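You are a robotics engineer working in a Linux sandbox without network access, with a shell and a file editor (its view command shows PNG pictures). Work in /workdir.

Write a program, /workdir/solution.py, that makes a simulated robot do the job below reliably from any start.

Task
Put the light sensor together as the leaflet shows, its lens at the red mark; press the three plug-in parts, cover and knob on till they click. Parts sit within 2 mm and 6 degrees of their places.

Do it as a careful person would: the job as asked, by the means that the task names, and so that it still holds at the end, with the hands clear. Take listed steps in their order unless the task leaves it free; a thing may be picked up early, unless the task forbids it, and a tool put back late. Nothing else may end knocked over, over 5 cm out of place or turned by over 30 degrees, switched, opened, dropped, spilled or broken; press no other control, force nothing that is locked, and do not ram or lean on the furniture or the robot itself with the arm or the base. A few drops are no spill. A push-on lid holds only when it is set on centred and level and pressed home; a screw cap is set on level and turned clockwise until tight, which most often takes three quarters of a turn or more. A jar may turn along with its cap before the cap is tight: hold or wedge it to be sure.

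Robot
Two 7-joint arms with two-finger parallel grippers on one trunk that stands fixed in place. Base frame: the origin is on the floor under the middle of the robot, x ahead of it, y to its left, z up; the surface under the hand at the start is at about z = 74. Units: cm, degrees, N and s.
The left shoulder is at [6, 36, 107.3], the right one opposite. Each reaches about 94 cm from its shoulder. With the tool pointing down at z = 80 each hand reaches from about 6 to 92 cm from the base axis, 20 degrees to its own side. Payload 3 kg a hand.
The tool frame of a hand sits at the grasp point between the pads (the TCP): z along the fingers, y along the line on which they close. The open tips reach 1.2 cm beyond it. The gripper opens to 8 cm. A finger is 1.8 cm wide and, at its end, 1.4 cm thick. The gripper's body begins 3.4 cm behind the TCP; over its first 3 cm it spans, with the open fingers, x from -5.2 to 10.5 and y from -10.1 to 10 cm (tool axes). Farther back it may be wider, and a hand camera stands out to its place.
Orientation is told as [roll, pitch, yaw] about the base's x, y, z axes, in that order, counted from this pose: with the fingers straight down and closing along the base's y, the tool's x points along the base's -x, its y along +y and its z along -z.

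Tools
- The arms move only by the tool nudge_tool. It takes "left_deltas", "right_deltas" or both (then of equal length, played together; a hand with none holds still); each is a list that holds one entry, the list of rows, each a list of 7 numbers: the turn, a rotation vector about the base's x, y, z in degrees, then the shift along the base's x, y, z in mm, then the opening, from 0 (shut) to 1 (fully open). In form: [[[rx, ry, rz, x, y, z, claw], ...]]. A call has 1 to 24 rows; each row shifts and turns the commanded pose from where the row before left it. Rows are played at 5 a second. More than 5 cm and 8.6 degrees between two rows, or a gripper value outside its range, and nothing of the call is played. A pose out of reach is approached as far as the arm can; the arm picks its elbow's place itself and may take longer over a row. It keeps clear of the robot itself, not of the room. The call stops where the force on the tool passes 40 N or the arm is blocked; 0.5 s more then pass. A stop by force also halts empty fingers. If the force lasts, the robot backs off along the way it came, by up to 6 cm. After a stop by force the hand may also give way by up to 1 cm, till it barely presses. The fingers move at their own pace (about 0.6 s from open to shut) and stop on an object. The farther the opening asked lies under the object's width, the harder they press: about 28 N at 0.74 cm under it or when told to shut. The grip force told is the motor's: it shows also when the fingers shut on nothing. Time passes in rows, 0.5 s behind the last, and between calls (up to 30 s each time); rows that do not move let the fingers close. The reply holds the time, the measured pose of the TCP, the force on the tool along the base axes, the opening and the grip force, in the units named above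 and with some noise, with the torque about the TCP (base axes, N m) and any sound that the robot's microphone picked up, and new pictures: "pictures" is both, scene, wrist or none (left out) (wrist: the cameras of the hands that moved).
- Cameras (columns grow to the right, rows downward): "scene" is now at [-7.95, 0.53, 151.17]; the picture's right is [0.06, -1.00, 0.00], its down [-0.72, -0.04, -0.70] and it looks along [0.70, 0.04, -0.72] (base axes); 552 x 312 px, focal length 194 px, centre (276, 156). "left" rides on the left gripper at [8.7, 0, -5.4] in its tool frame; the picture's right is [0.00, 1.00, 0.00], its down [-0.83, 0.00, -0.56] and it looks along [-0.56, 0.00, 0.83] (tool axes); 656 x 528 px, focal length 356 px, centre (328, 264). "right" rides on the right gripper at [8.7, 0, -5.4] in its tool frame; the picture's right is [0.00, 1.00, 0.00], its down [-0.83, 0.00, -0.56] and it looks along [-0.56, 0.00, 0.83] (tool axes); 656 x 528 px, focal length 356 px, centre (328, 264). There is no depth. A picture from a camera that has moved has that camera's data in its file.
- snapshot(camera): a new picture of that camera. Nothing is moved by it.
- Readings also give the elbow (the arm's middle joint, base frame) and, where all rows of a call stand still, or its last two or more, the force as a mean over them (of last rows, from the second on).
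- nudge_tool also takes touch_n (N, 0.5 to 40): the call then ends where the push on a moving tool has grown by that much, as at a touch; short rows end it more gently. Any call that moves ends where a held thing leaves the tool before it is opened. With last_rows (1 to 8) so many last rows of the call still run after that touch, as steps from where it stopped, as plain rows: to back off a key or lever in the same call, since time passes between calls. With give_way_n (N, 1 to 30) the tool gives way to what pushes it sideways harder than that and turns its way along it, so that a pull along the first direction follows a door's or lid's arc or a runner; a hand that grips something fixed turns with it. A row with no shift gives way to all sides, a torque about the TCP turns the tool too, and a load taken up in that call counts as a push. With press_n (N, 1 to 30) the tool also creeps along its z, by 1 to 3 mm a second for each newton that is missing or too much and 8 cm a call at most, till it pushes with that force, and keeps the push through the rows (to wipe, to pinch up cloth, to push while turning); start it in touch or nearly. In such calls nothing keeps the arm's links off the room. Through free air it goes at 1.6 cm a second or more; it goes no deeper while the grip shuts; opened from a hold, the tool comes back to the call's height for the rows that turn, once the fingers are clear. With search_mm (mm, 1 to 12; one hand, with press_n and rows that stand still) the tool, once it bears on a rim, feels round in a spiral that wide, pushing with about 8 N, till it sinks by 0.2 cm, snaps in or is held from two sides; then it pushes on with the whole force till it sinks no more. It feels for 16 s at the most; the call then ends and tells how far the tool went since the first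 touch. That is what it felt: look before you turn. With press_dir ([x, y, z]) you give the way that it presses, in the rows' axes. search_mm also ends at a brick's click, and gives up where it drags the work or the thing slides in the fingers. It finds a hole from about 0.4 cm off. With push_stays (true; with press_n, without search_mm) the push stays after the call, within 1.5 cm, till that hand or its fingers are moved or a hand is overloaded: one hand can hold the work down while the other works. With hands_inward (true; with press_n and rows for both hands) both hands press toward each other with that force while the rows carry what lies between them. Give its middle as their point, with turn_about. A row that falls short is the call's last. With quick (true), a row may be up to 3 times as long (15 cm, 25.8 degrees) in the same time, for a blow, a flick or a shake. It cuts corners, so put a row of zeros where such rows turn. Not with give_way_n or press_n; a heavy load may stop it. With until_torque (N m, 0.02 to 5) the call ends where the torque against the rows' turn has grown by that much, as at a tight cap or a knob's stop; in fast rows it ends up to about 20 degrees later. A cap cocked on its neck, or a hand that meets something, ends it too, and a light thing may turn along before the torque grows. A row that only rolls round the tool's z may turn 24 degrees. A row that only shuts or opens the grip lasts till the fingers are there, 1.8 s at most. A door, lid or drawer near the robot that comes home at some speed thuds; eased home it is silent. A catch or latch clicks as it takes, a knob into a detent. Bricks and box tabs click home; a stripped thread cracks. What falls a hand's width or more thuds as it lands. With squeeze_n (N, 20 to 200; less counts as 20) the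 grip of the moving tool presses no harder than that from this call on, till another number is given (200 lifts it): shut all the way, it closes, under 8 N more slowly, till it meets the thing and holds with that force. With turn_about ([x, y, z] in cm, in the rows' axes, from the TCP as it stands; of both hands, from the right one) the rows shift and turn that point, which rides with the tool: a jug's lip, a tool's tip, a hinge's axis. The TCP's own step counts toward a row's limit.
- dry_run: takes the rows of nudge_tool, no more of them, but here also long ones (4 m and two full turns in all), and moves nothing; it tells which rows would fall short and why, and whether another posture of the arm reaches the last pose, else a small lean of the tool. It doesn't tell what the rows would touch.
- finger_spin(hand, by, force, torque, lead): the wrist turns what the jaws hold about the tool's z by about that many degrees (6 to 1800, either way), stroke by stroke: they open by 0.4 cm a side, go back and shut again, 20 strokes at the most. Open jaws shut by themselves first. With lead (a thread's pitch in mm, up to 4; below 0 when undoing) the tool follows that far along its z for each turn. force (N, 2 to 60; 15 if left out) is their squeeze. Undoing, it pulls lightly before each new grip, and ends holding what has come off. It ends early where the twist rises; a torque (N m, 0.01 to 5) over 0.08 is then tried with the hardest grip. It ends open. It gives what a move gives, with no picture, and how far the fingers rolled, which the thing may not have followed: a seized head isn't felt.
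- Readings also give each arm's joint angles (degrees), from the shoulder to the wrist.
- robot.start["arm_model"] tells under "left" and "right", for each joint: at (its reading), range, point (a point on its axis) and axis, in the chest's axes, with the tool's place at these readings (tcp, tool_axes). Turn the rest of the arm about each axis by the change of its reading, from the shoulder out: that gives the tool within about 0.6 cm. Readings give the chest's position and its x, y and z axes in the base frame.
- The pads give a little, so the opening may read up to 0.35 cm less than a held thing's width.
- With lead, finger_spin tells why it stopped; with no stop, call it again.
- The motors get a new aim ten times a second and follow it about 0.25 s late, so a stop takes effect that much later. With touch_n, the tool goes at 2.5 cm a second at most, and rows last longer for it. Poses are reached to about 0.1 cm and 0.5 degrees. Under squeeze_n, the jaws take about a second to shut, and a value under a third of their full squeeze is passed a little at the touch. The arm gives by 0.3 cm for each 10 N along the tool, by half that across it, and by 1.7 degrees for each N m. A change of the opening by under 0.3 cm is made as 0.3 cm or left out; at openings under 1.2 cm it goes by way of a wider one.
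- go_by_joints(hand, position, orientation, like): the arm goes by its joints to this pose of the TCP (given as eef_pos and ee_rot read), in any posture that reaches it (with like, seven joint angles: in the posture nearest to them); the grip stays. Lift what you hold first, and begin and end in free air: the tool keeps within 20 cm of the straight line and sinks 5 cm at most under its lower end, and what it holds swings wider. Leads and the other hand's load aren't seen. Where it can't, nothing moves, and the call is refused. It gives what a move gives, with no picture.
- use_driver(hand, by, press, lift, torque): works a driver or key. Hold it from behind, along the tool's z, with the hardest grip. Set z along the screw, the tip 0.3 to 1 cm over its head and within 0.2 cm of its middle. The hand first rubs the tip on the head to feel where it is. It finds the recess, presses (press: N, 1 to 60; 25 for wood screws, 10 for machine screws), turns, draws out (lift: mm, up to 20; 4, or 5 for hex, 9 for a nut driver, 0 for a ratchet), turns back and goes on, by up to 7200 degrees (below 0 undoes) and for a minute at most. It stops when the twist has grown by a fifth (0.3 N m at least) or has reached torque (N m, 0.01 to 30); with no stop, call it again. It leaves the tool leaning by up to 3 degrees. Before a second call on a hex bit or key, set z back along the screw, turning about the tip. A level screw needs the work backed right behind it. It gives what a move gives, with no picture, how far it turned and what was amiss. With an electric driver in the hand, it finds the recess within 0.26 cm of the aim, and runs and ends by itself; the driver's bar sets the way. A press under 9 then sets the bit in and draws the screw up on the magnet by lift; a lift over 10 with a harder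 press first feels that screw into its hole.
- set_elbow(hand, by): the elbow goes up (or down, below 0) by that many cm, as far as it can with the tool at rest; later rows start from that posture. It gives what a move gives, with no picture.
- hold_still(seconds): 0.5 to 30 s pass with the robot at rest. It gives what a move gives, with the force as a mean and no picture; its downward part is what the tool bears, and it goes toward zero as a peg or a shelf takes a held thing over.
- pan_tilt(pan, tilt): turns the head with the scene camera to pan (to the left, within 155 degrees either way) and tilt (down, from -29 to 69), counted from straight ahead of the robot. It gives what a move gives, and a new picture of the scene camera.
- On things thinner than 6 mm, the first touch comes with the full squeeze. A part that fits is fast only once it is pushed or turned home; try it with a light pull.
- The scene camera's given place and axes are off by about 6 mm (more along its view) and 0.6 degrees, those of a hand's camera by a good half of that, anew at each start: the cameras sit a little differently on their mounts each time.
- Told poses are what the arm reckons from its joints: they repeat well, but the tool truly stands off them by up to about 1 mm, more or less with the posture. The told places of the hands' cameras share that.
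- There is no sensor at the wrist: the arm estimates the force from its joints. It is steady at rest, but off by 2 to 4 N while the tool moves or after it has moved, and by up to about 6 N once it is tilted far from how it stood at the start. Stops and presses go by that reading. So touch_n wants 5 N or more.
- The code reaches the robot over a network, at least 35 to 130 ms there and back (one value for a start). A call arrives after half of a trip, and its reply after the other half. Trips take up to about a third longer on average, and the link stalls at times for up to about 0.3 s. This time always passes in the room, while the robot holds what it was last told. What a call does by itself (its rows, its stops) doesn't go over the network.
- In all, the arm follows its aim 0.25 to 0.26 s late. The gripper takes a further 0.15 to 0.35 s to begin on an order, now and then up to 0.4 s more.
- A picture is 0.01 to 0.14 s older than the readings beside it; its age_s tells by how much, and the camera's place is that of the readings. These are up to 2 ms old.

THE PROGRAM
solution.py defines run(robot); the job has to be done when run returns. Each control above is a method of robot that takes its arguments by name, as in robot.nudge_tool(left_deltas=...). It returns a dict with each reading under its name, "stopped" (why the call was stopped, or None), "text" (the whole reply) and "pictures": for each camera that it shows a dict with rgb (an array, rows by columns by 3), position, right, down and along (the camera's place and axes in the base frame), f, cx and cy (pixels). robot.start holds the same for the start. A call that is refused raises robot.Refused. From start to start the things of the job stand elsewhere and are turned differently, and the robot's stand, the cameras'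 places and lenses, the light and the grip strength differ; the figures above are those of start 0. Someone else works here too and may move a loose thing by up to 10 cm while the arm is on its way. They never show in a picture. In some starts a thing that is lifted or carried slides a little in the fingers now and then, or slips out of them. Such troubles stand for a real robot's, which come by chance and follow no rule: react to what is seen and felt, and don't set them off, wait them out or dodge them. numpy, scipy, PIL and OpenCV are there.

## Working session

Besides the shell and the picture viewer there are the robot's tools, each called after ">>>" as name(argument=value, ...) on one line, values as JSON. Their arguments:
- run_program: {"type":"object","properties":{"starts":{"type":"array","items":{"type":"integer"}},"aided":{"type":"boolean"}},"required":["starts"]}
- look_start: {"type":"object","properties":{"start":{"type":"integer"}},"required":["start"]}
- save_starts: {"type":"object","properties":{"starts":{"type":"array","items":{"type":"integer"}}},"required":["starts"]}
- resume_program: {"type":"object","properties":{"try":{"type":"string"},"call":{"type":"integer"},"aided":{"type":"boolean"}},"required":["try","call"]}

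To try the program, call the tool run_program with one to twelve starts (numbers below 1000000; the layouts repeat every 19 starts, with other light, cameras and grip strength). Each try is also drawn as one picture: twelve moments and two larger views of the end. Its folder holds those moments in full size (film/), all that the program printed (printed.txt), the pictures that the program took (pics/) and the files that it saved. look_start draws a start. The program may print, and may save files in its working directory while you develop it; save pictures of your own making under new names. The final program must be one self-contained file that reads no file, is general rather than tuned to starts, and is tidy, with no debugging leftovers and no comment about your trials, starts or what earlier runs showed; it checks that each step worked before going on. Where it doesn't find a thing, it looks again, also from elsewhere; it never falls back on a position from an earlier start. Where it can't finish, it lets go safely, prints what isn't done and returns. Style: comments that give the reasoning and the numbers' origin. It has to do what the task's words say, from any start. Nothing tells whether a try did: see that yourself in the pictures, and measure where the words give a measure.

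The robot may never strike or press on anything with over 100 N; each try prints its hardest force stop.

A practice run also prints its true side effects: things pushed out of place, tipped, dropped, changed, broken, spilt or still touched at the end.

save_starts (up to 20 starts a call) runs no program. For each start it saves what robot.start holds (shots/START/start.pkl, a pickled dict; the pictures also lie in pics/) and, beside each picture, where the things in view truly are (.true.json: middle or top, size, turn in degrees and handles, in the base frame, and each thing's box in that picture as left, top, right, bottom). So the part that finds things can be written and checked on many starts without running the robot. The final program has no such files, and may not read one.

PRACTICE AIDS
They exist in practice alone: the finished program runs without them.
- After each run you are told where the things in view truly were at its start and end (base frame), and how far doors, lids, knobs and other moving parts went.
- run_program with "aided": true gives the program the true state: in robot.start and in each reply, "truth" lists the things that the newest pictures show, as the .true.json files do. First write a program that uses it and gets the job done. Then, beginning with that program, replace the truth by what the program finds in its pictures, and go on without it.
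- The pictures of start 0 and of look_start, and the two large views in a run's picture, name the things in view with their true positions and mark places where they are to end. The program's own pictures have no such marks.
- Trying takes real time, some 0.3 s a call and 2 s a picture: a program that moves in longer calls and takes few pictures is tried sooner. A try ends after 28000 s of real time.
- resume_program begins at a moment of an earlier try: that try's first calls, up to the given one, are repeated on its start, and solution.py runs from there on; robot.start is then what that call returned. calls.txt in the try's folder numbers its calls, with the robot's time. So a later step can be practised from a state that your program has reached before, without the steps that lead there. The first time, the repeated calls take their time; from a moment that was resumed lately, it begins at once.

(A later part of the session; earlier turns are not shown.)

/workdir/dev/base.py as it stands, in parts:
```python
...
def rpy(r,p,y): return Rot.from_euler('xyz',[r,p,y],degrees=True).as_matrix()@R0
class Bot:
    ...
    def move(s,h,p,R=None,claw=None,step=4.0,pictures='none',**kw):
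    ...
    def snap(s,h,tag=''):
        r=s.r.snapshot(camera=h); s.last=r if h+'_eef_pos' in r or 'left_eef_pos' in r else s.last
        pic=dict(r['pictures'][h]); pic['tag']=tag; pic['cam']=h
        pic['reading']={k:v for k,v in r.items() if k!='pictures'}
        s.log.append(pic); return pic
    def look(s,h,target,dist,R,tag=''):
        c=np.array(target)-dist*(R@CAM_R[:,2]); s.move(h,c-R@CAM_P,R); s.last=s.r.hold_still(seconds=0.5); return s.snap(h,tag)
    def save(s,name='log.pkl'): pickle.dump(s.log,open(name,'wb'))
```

View /workdir/v/a.png

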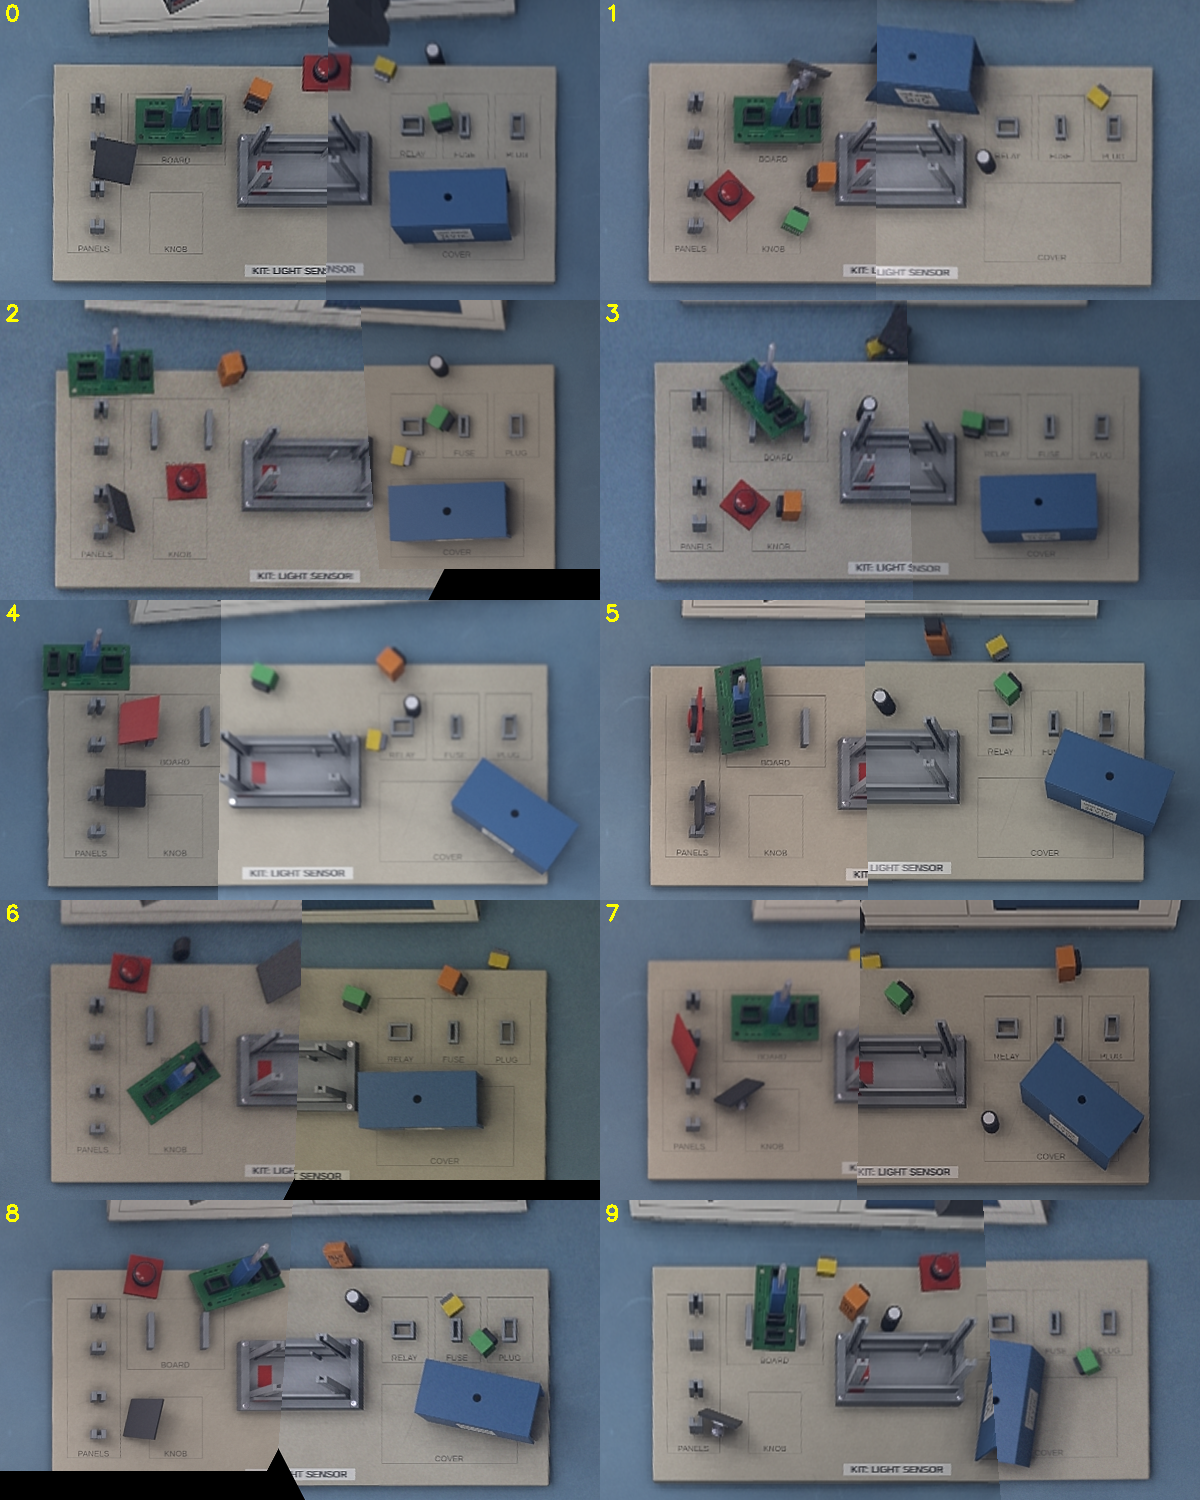

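View /workdir/v/b.png

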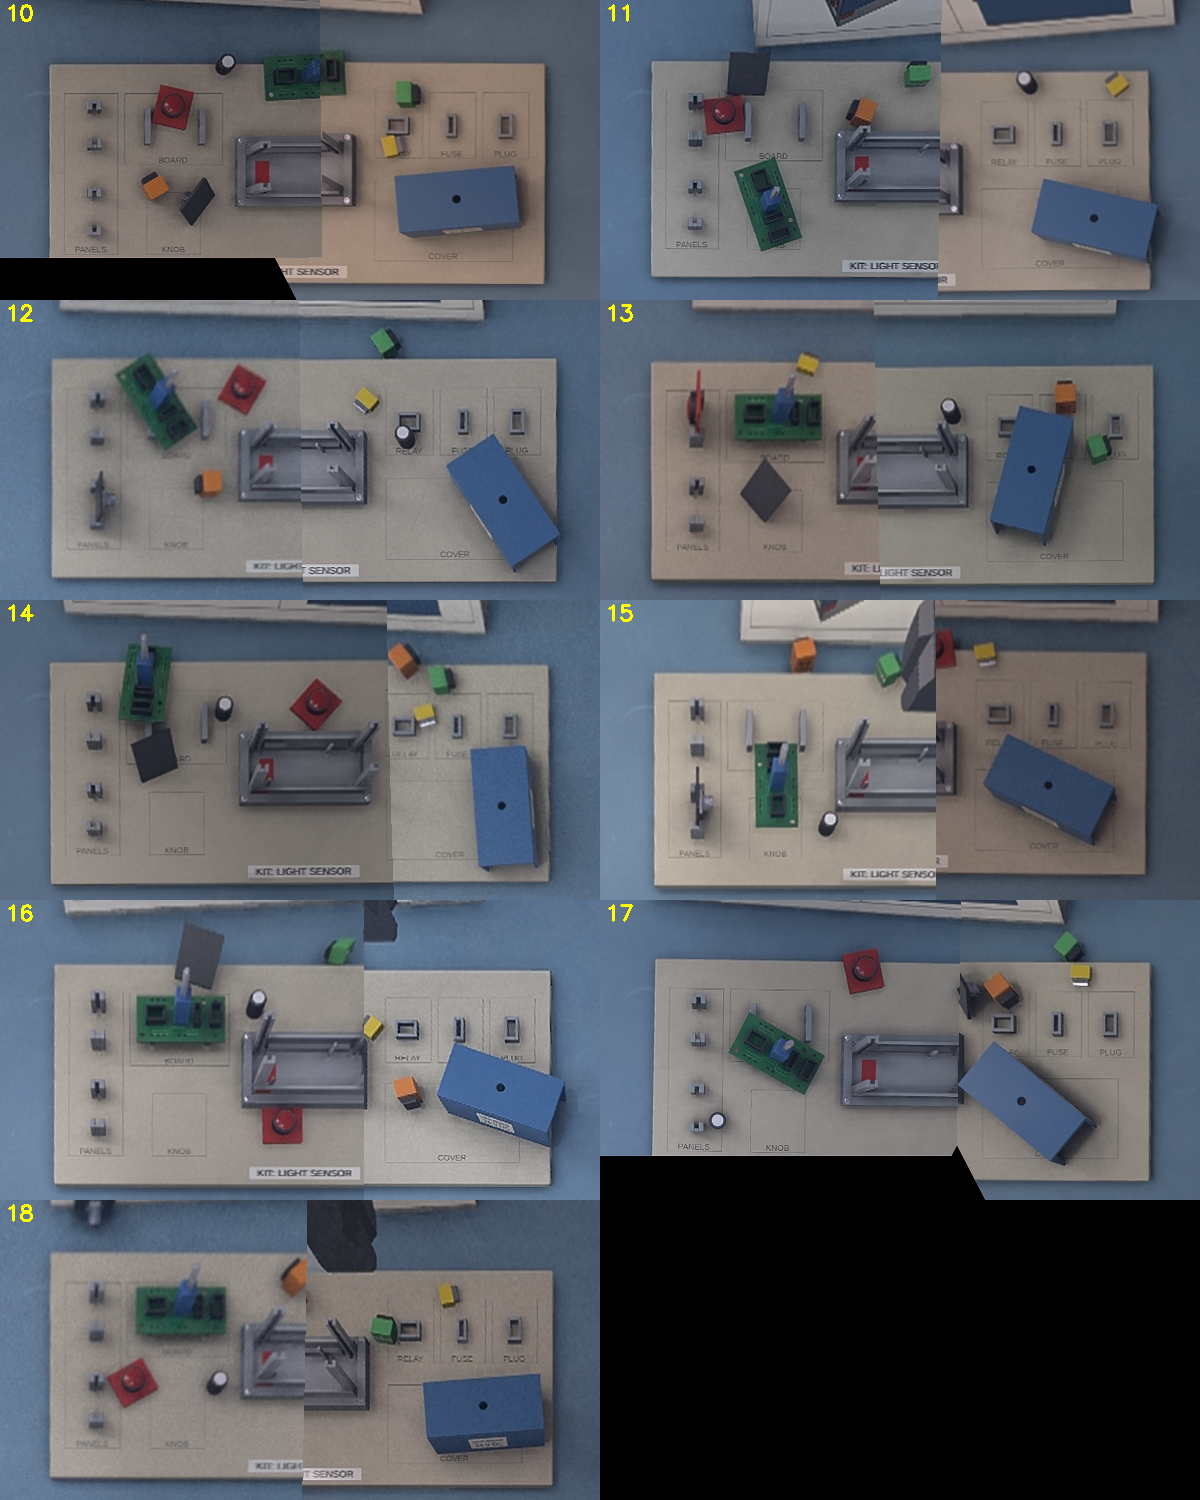

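```bash
cd /workdir; cat > dev/e2.py <<'E'
def run(robot):
    b=Bot(robot)
    # hands look at each other
    b.move('left',[55,12,100],rpy(0,0,0))
    b.move('right',[52,-25,98],rpy(0,0,0))
    b.move('right',[52,-25,98],rpy(0,0,60))
    b.move('right',[52,-20,100],Rot.from_euler('z',80,degrees=True).as_matrix()@rpy(0,-45,0))
    b.last=robot.hold_still(seconds=.5); b.snap('right','hand'); print(b.last['text'])
    b.move('left',[55,8,98],rpy(0,0,-10)); b.last=robot.hold_still(seconds=.5); b.snap('right','hand')
    b.move('left',[55,4,98],rpy(0,0,-90)); b.last=robot.hold_still(seconds=.5); b.snap('right','hand');b.snap('left','hand')
    b.move('left',[55,-2,98],rpy(0,0,-90),claw=0.25); b.last=robot.hold_still(seconds=.5); b.snap('right','hand');b.snap('left','hand')
    b.move('left',[55,-2,98],rpy(0,0,-90),claw=0.0); b.last=robot.hold_still(seconds=.5); b.snap('right','hand');b.snap('left','hand')
    b.move('left',[55,12,98],rpy(0,0,0),claw=1)
    b.move('right',[45,-35,105],rpy(0,0,0))
    def Ry(yaw,pitch): return Rot.from_euler('z',yaw,degrees=True).as_matrix()@rpy(0,pitch,0)
    for tag,t,d,views in [('base',[69,-1,77],13,[(0,0),(0,18),(-60,0),(-90,10),(50,5),(0,-25),(-130,0)]),
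                    ('pcb',[73.5,11.5,77],13.5,[(0,0),(0,18),(-60,0),(-90,10),(50,5),(0,-25)]),
                    ('sock',[69.7,17.8,76],12,[(0,0),(-90,0),(60,0),(-140,0)]),
                    ('relay',[77.5,0,75.5],12,[(0,0),(-70,0),(40,0)])]:
        for yaw,p in views:
            b.look('left',t,d,Ry(yaw,p),tag); print(tag,b.last['left_eef_pos'],b.last['left_ee_rot'],b.last['left_joint angles'])
    b.move('left',[60,10,100],rpy(0,0,0));b.move('left',[45,35,105],rpy(0,0,0))
    b.move('right',[60,-15,95],rpy(0,0,0))
    for tag,t,d,views in [('base',[69,-1,77],13,[(0,0),(60,0),(90,10),(-40,0)]),
                    ('fuse',[79.5,-10,75],11,[(0,0),(70,0),(-40,0)]),
                    ('plug',[73.7,-15,75],11,[(0,0),(80,0),(-60,0),(130,0)]),
                    ('cover',[64.5,-16,76],15,[(0,0),(90,-10),(-60,-10),(0,-25)])]:
        for yaw,p in views:
            b.look('right',t,d,Ry(yaw,p),tag); print(tag,b.last['right_eef_pos'],b.last['right_ee_rot'],b.last['right_joint angles'])
    b.save()
E
cat dev/base.py dev/e2.py > solution.py
```

```text
(no output)
```

>>> run_program(starts=[0])

```text
start 0: the program ran to its end; ended at 174 s after 131 calls; force stops 0; side effects: none; picture: runs/003_start0/film.png
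truly, at the start (base frame, cm): lens panel middle [79.0, -3.2, 75.2], turned 179.0 degrees; socket panel middle [69.7, 17.8, 75.7], turned -12.0 degrees; circuit board middle [73.5, 11.5, 77.7], turned -90.0 degrees; relay middle [76.1, 3.7, 75.5], turned 68.0 degrees; blade fuse middle [79.0, -8.7, 75.1], turned -117.0 degrees; terminal plug middle [73.9, -14.6, 75.3], turned -165.0 degrees; sensor cover middle [64.5, -16.0, 76.1], turned -88.0 degrees; trimmer knob middle [80.9, -13.6, 74.6], turned 179.0 degrees; yellow cloth middle [61.6, -48.0, 75.7], its own corners [[71.7, -45.4, 74.8], [69.6, -53.5, 74.1], [56.4, -51.5, 74.1], [56.7, -37.9, 74.1]], 29% lying open; sensor base middle [69.0, -1.0, 76.7], turned -90.0 degrees; sensor kit board middle [69.0, -1.0, 75.1], turned -90.0 degrees; grey t-shirt middle [65.7, 46.7, 78.4], its own corners (two of the hem, then the upper outer ends) [[66.6, 37.3, 74.4], [63.8, 47.7, 74.2], [78.6, 38.6, 75.2], [59.8, 39.8, 74.1]], the middle of its top edge [69.0, 57.7, 74.4], 12% lying open
truly, at the end (base frame, cm): lens panel middle [79.0, -3.2, 75.2], turned 179.0 degrees; socket panel middle [69.7, 17.8, 75.7], turned -12.0 degrees; circuit board middle [73.5, 11.5, 77.7], turned -90.0 degrees; relay middle [76.1, 3.7, 75.5], turned 68.0 degrees; blade fuse middle [79.0, -8.7, 75.1], turned -117.0 degrees; terminal plug middle [73.9, -14.6, 75.3], turned -165.0 degrees; sensor cover middle [64.5, -16.0, 76.1], turned -88.0 degrees; trimmer knob middle [80.9, -13.6, 74.6], turned 179.0 degrees; sensor base middle [69.0, -1.0, 76.7], turned -90.0 degrees; sensor kit board middle [69.0, -1.0, 75.1], turned -90.0 degrees; yellow cloth middle [61.6, -48.0, 75.7], its own corners [[71.7, -45.4, 74.8], [69.6, -53.5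, 74.1], [56.4, -51.5, 74.1], [56.7, -37.9, 74.1]], 29% lying open; sensor leaflet middle [94.4, 0.0, 87.3], turned -86.0 degrees; grey t-shirt middle [65.7, 46.7, 78.4], its own corners (two of the hem, then the upper outer ends) [[66.6, 37.3, 74.4], [63.8, 47.7, 74.2], [78.6, 38.6, 75.2], [59.8, 39.8, 74.1]], the middle of its top edge [69.0, 57.7, 74.4], 12% lying open
cb [74.56, 11.45, 82.79] [0.0, -0.2, 0.1] [10.6, 49.7, 11.9, 80.8, -11.9, 50.4, 26.0]
pcb [76.23, 11.6, 82.15] [-0.3, 17.7, -0.1] [13.5, 78.1, 14.9, 26.9, -8.7, 92.5, 19.7]
pcb [74.22, 10.49, 82.72] [0.3, 0.3, -60.1] [6.8, 51.0, 18.1, 80.2, -18.4, 51.8, -30.0]
pcb [73.47, 9.43, 82.53] [-0.2, 9.8, -89.6] [10.1, 53.2, 18.6, 75.6, -27.8, 60.0, -52.0]
pcb [74.59, 12.68, 82.73] [0.3, 5.0, 49.8] [17.4, 49.6, 0.6, 79.4, 5.0, 53.2, 64.6]
pcb [71.99, 11.44, 82.6] [-0.2, -24.7, 0.0] [26.0, 40.3, -7.1, 106.6, -21.8, 11.0, 42.1]
sock [71.64, 17.81, 80.56] [-0.1, -0.3, 0.2] [6.4, 43.9, 10.2, 95.2, -10.6, 41.5, 21.9]
sock [69.78, 15.92, 80.54] [0.3, 0.1, -90.2] [-5.9, 45.5, 26.2, 97.7, -27.6, 43.1, -56.3]
sock [70.69, 19.51, 80.49] [-0.1, 0.1, 60.0] [15.7, 41.5, -1.6, 98.9, 1.9, 39.6, 73.1]
sock [69.5, 18.01, 80.56] [-0.1, 0.1, 140.4] [72.0, 82.6, -76.8, 95.4, 83.7, 76.1, 118.7]
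relay [78.5, 1.49, 80.08] [0.0, 0.0, 11.3] [36.9, 89.3, -60.7, 22.0, 62.3, 80.0, 28.9]
relay [78.19, 0.34, 80.08] [0.0, -0.5, -18.3] [38.7, 87.8, -56.4, 24.9, 58.2, 78.1, -0.6]
relay [78.66, 1.22, 80.02] [-0.3, -0.7, 36.4] [38.0, 87.5, -55.3, 25.0, 56.7, 77.7, 53.7]
base [70.29, -1.02, 82.36] [0.2, -0.2, 0.1] [13.0, 52.4, 20.7, 79.2, -20.7, 52.0, 39.0]
base [69.7, 0.13, 82.43] [-0.1, 0.1, 60.1] [6.8, 55.6, 31.3, 78.0, -31.6, 55.1, -14.9]
base [68.96, 1.3, 82.02] [-0.2, 10.1, 89.7] [12.2, 59.0, 30.9, 70.4, -38.7, 66.1, -39.4]
base [69.94, -1.88, 82.3] [0.2, -0.1, -39.8] [16.9, 49.8, 14.4, 82.0, -14.5, 49.7, 75.5]
fuse [82.0, -10.01, 78.72] [-0.1, -0.1, -0.3] [14.2, 82.3, 17.1, 26.8, -18.0, 72.0, 22.5]
fuse [80.43, -7.68, 78.71] [0.2, 0.0, 70.2] [12.3, 75.1, 20.5, 41.3, -21.6, 66.2, -43.4]
fuse [81.32, -11.6, 78.76] [-0.1, 0.2, -39.9] [15.5, 71.0, 5.2, 46.5, -5.4, 62.8, 59.5]
plug [76.29, -15.01, 78.63] [0.0, 0.1, 0.0] [6.7, 55.6, 13.3, 77.2, -14.6, 49.0, 24.0]
plug [74.03, -12.56, 78.78] [0.0, -0.2, 79.8] [-1.5, 55.8, 26.4, 81.6, -28.8, 49.2, -45.9]
plug [74.98, -17.26, 78.61] [0.2, -0.1, -59.9] [12.9, 51.0, 2.8, 84.4, -3.2, 44.5, 76.9]
plug [73.73, -15.55, 78.61] [-0.1, 0.0, -134.4] [64.4, 86.3, -76.0, 81.3, 84.1, 76.8, 118.7]
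cover [64.67, -15.95, 83.03] [0.3, 0.3, 0.0] [79.0, 70.0, -72.4, 105.8, 74.5, 68.9, -20.7]
cover [64.56, -17.02, 82.91] [-0.1, -10.3, 90.0] [73.6, 60.5, -66.3, 109.0, 76.8, 64.9, -117.5]
cover [64.04, -15.1, 82.93] [-0.3, -10.0, -59.7] [85.8, 76.5, -75.4, 107.6, 73.5, 65.1, 43.8]
cover [61.83, -16.03, 82.44] [0.5, -25.0, -0.3] [94.2, 71.4, -69.7, 122.9, 99.9, 41.4, -33.5]
```

```bash
cd /workdir; cat > dev/sheet.py <<'E'
import sys,cv2,pickle,numpy as np
def sheet(ims,cols,name):
    h=max(i.shape[0] for i in ims); w=max(i.shape[1] for i in ims)
    ims=[cv2.copyMakeBorder(i,0,h-i.shape[0],0,w-i.shape[1],0) for i in ims]
    while len(ims)%cols: ims.append(ims[0]*0)
    cv2.imwrite(name,np.vstack([np.hstack(ims[i:i+cols]) for i in range(0,len(ims),cols)]))
def proj(p,P):
    q=np.asarray(P,float)-p['position']; z=q@p['along']
    return np.stack([q@p['right']/z*p['f']+p['cx'],q@p['down']/z*p['f']+p['cy']],-1)
def crop(p,P,w,h,k,gamma=0.75):
    u,v=proj(p,P); M=np.array([[-k,0,k*u+w/2],[0,-k,k*v+h/2]],float)
    im=cv2.warpAffine(p['rgb'],M,(w,h),flags=cv2.INTER_CUBIC)[...,::-1]
    return (255*(im/255.)**gamma).astype('u1')
E
python3 -c "
import sys; sys.path.insert(0,'dev')
from sheet import *
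L=pickle.load(open('runs/003_start0/log.pkl','rb'))
print([(i,p['tag'],p['cam']) for i,p in enumerate(L)])
sheet([L[i]['rgb'][::-1,::-1,::-1] for i in (0,1,2,4,5,7)],2,'v/a.png')
"
```

```text
[(0, 'hand', 'right'), (1, 'hand', 'right'), (2, 'hand', 'right'), (3, 'hand', 'left'), (4, 'hand', 'right'), (5, 'hand', 'left'), (6, 'hand', 'right'), (7, 'hand', 'left'), (8, 'base', 'left'), (9, 'base', 'left'), (10, 'base', 'left'), (11, 'base', 'left'), (12, 'base', 'left'), (13, 'base', 'left'), (14, 'base', 'left'), (15, 'pcb', 'left'), (16, 'pcb', 'left'), (17, 'pcb', 'left'), (18, 'pcb', 'left'), (19, 'pcb', 'left'), (20, 'pcb', 'left'), (21, 'sock', 'left'), (22, 'sock', 'left'), (23, 'sock', 'left'), (24, 'sock', 'left'), (25, 'relay', 'left'), (26, 'relay', 'left'), (27, 'relay', 'left'), (28, 'base', 'right'), (29, 'base', 'right'), (30, 'base', 'right'), (31, 'base', 'right'), (32, 'fuse', 'right'), (33, 'fuse', 'right'), (34, 'fuse', 'right'), (35, 'plug', 'right'), (36, 'plug', 'right'), (37, 'plug', 'right'), (38, 'plug', 'right'), (39, 'cover', 'right'), (40, 'cover', 'right'), (41, 'cover', 'right'), (42, 'cover', 'right')]
```

View /workdir/v/a.png

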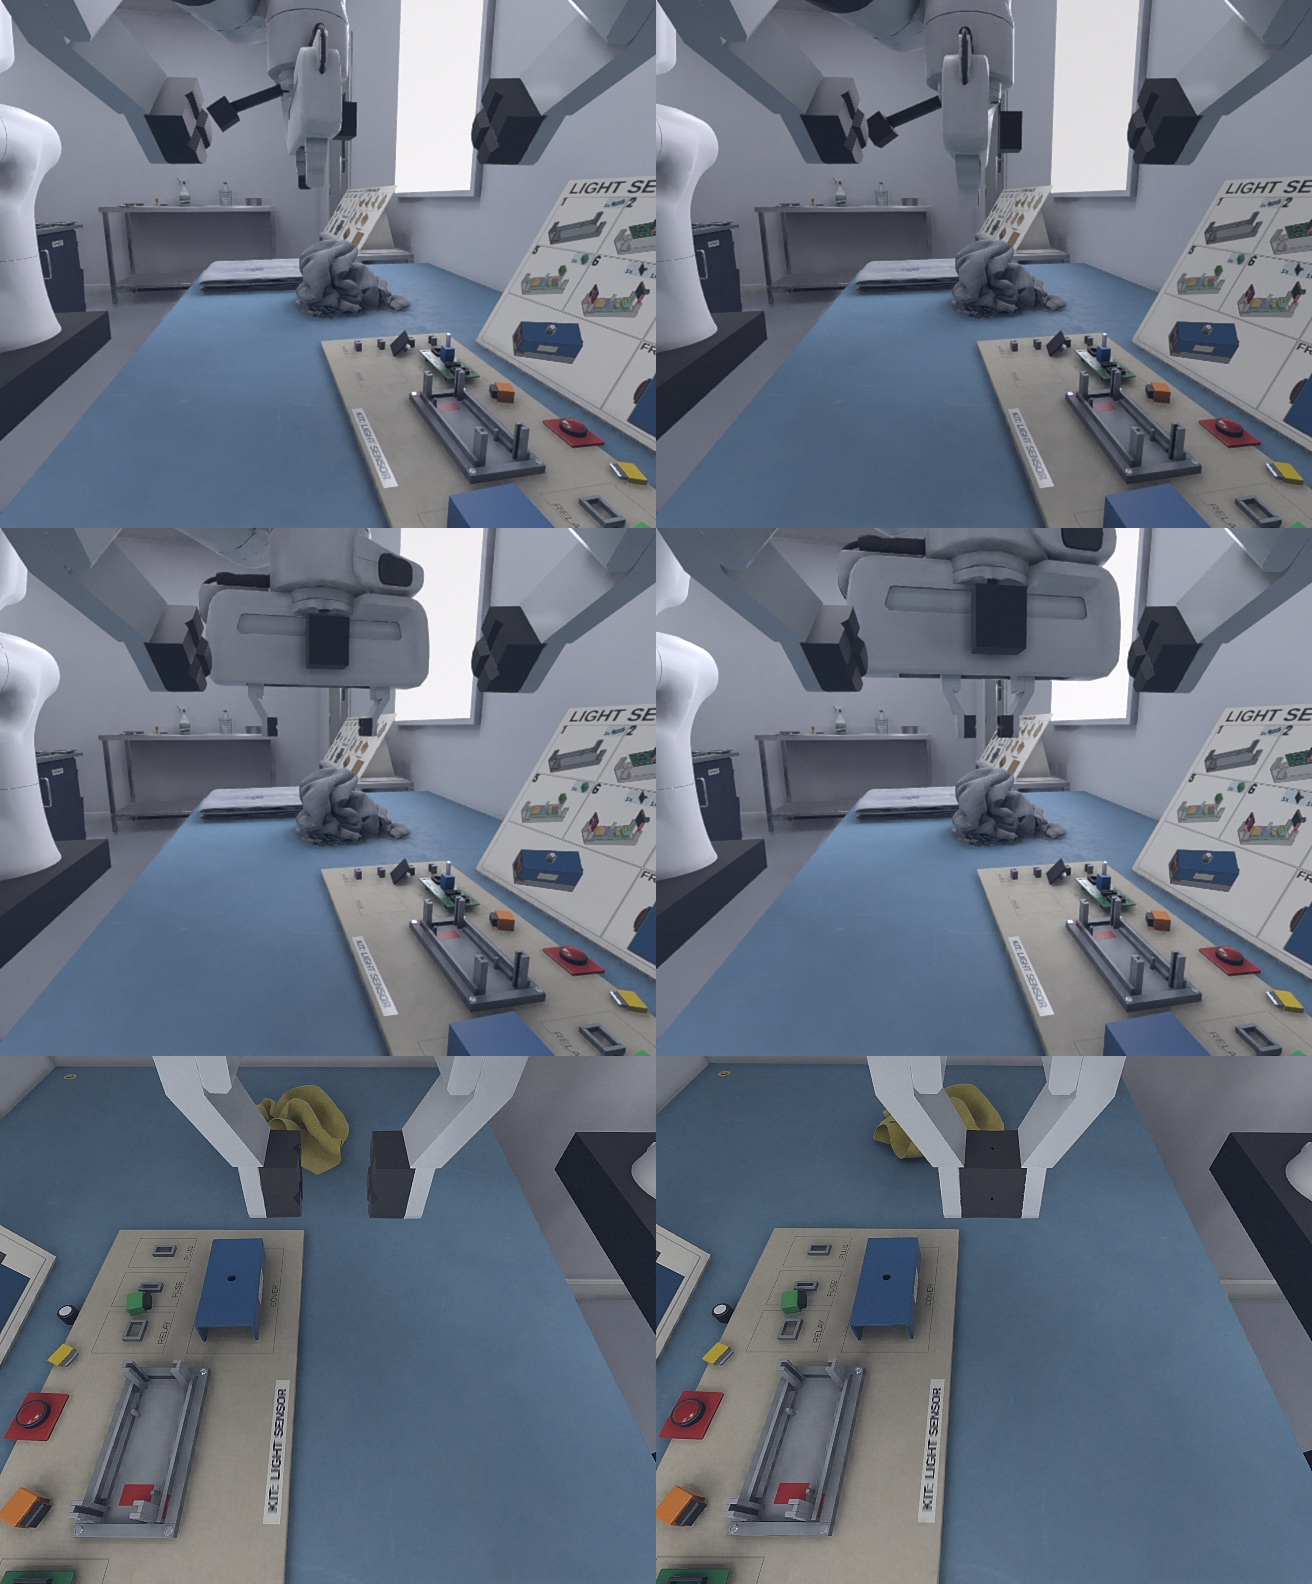

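```bash
cd /workdir; python3 -c "
import sys; sys.path.insert(0,'dev')
from sheet import *
L=pickle.load(open('runs/003_start0/log.pkl','rb'))
sheet([crop(L[i],[69,-1,76.5],1300,640,2.9) for i in (8,9)],1,'v/a.png')
sheet([crop(L[i],[69,-1,76.5],700,1000,2.6) for i in (11,30)],2,'v/b.png')
sheet([crop(L[i],[73.5,11.5,77],1100,620,3.6) for i in (15,16)],1,'v/c.png')
"
```

```text
(no output)
```

View /workdir/v/a.png

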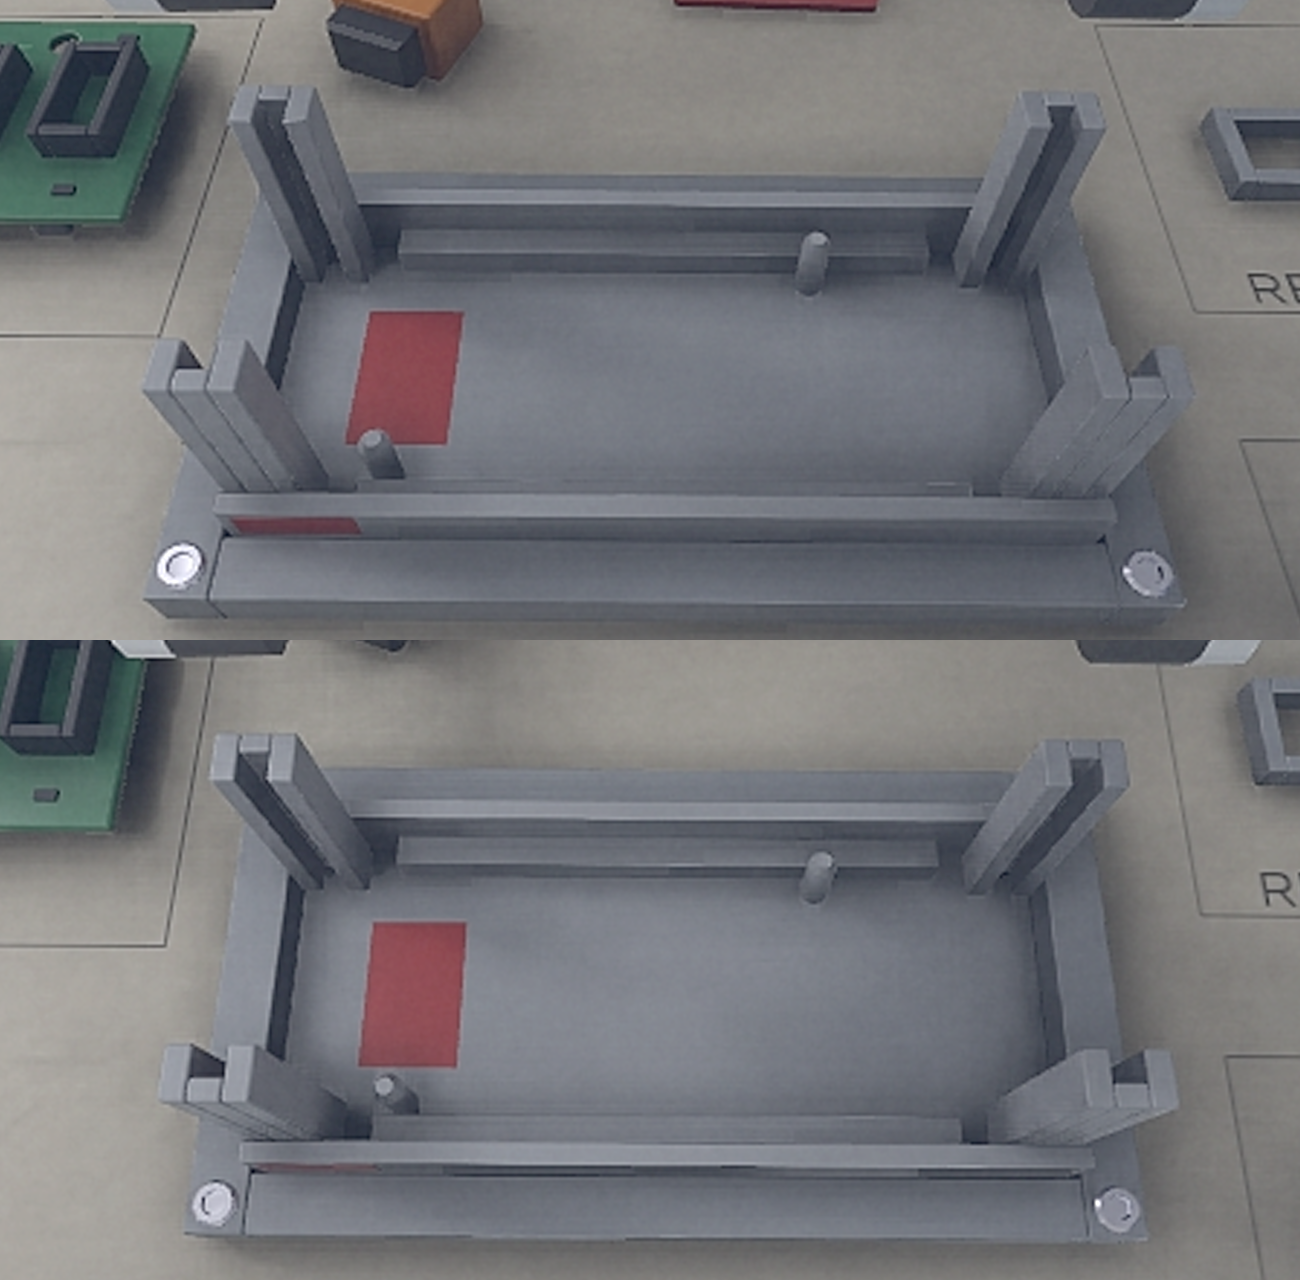

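View /workdir/v/b.png

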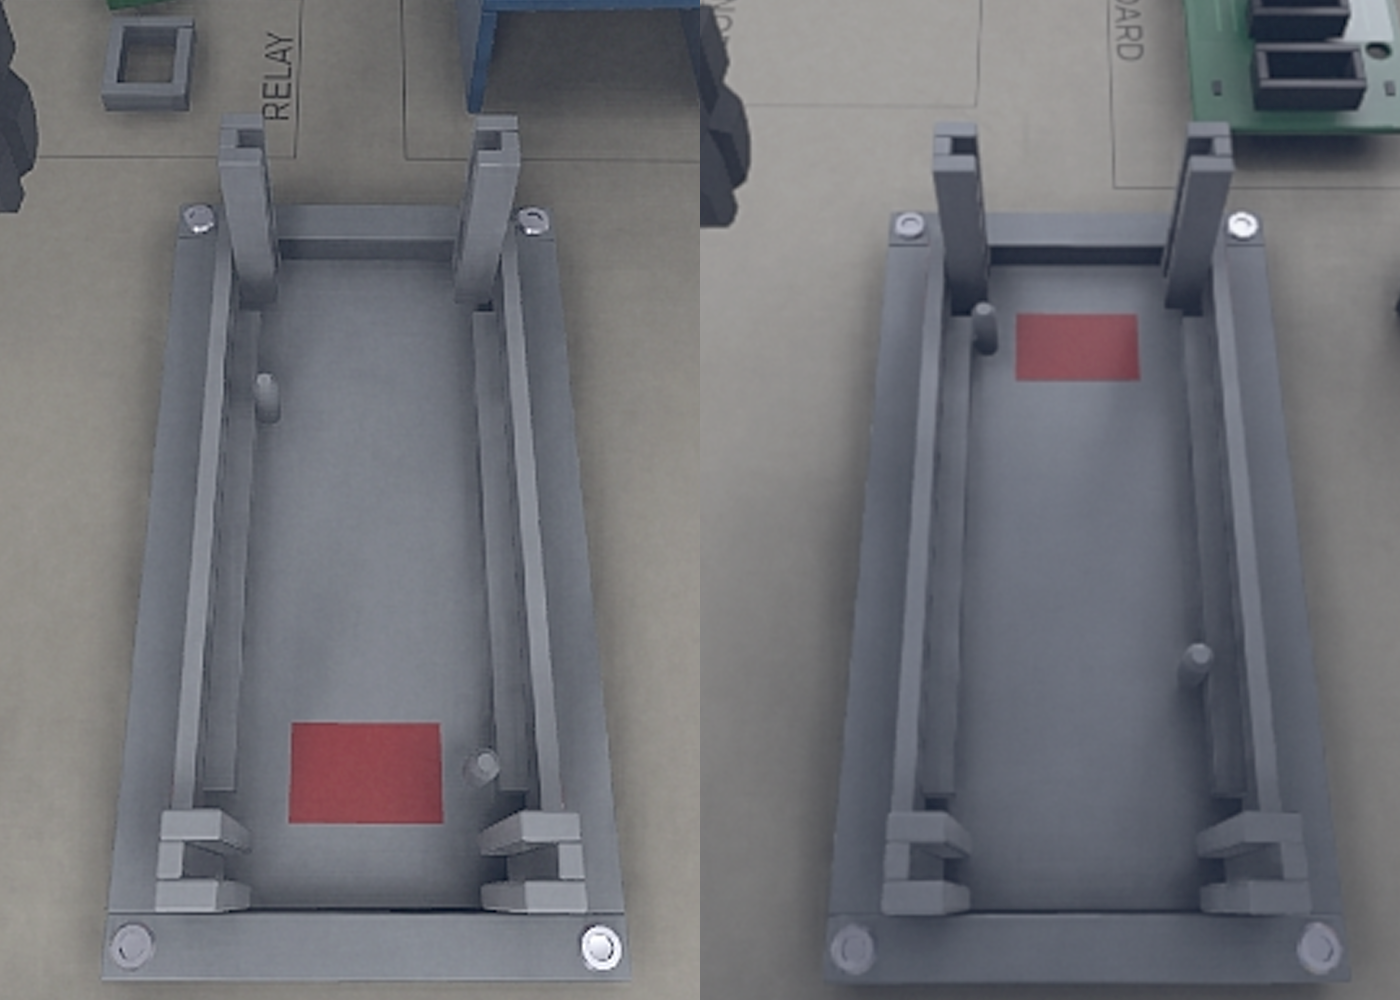

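View /workdir/v/c.png

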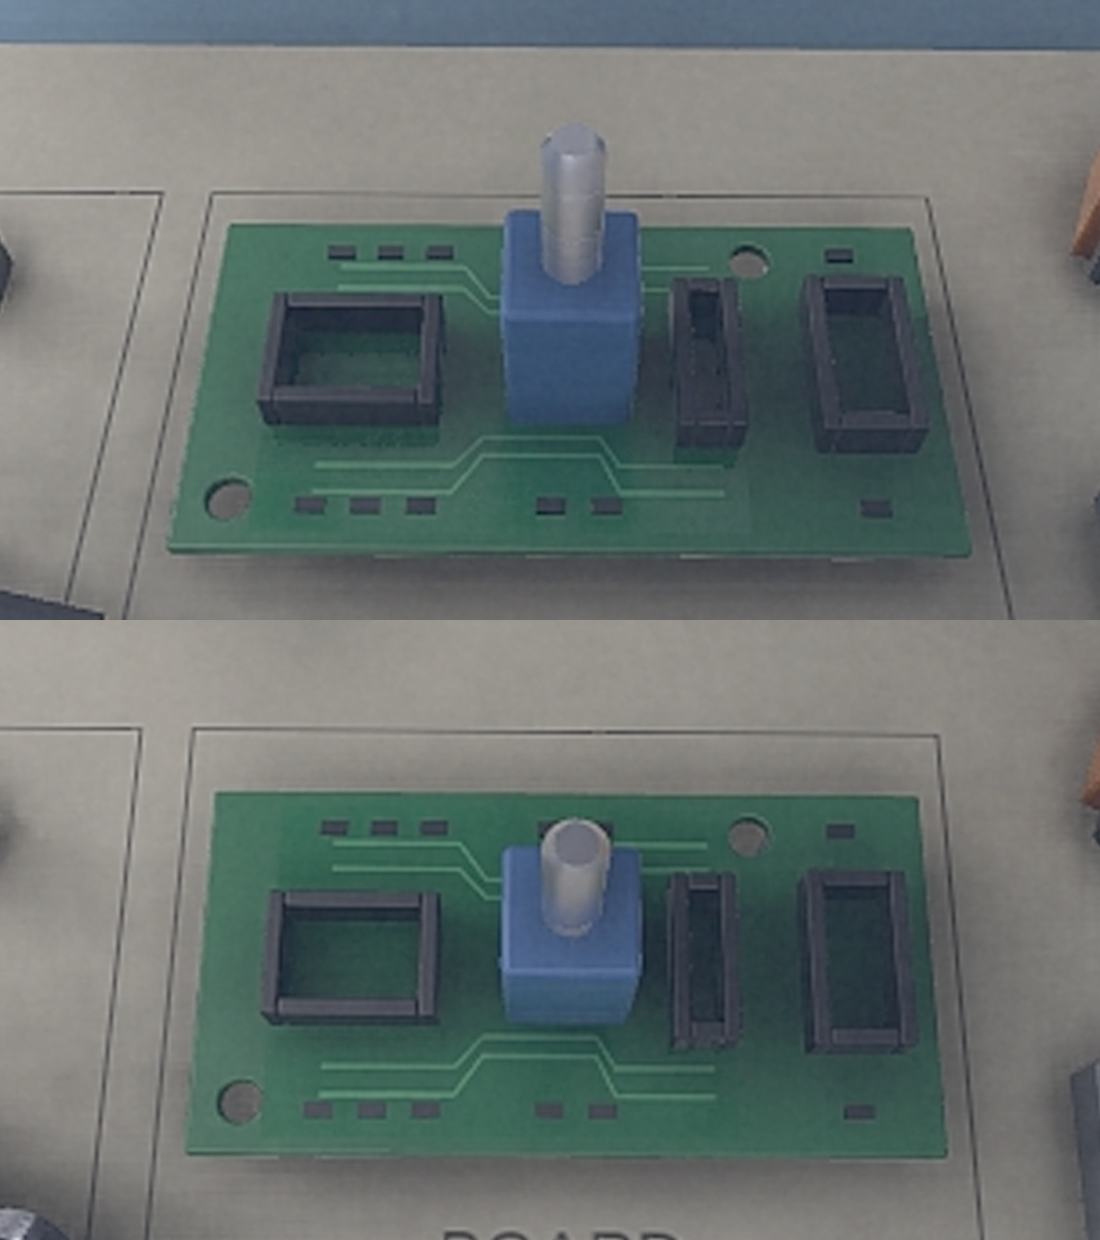

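```bash
cd /workdir; python3 -c "
import sys; sys.path.insert(0,'dev')
from sheet import *
L=pickle.load(open('runs/003_start0/log.pkl','rb'))
ims=[crop(L[i],[69.7,17.8,75.7],360,360,2.3) for i in (21,22,23,24)]
ims+=[crop(L[i],[76.1,3.7,75.5],360,360,3.5) for i in (25,26,27,18)]
ims+=[crop(L[i],[79,-3.2,75.2],360,360,2.4) for i in (25,32)]
ims+=[crop(L[i],[80.9,-13.6,74.6],360,360,4.5) for i in (32,33)]
ims+=[crop(L[i],[79,-8.7,75.1],360,360,4) for i in (32,33,34,36)]
ims+=[crop(L[i],[73.9,-14.6,75.3],360,360,3.5) for i in (35,36,37,38)]
sheet(ims,4,'v/a.png')
sheet([crop(L[i],[64.5,-16,76],650,500,1.6) for i in (39,40,41,42)],2,'v/b.png')
"
```

```text
(no output)
```

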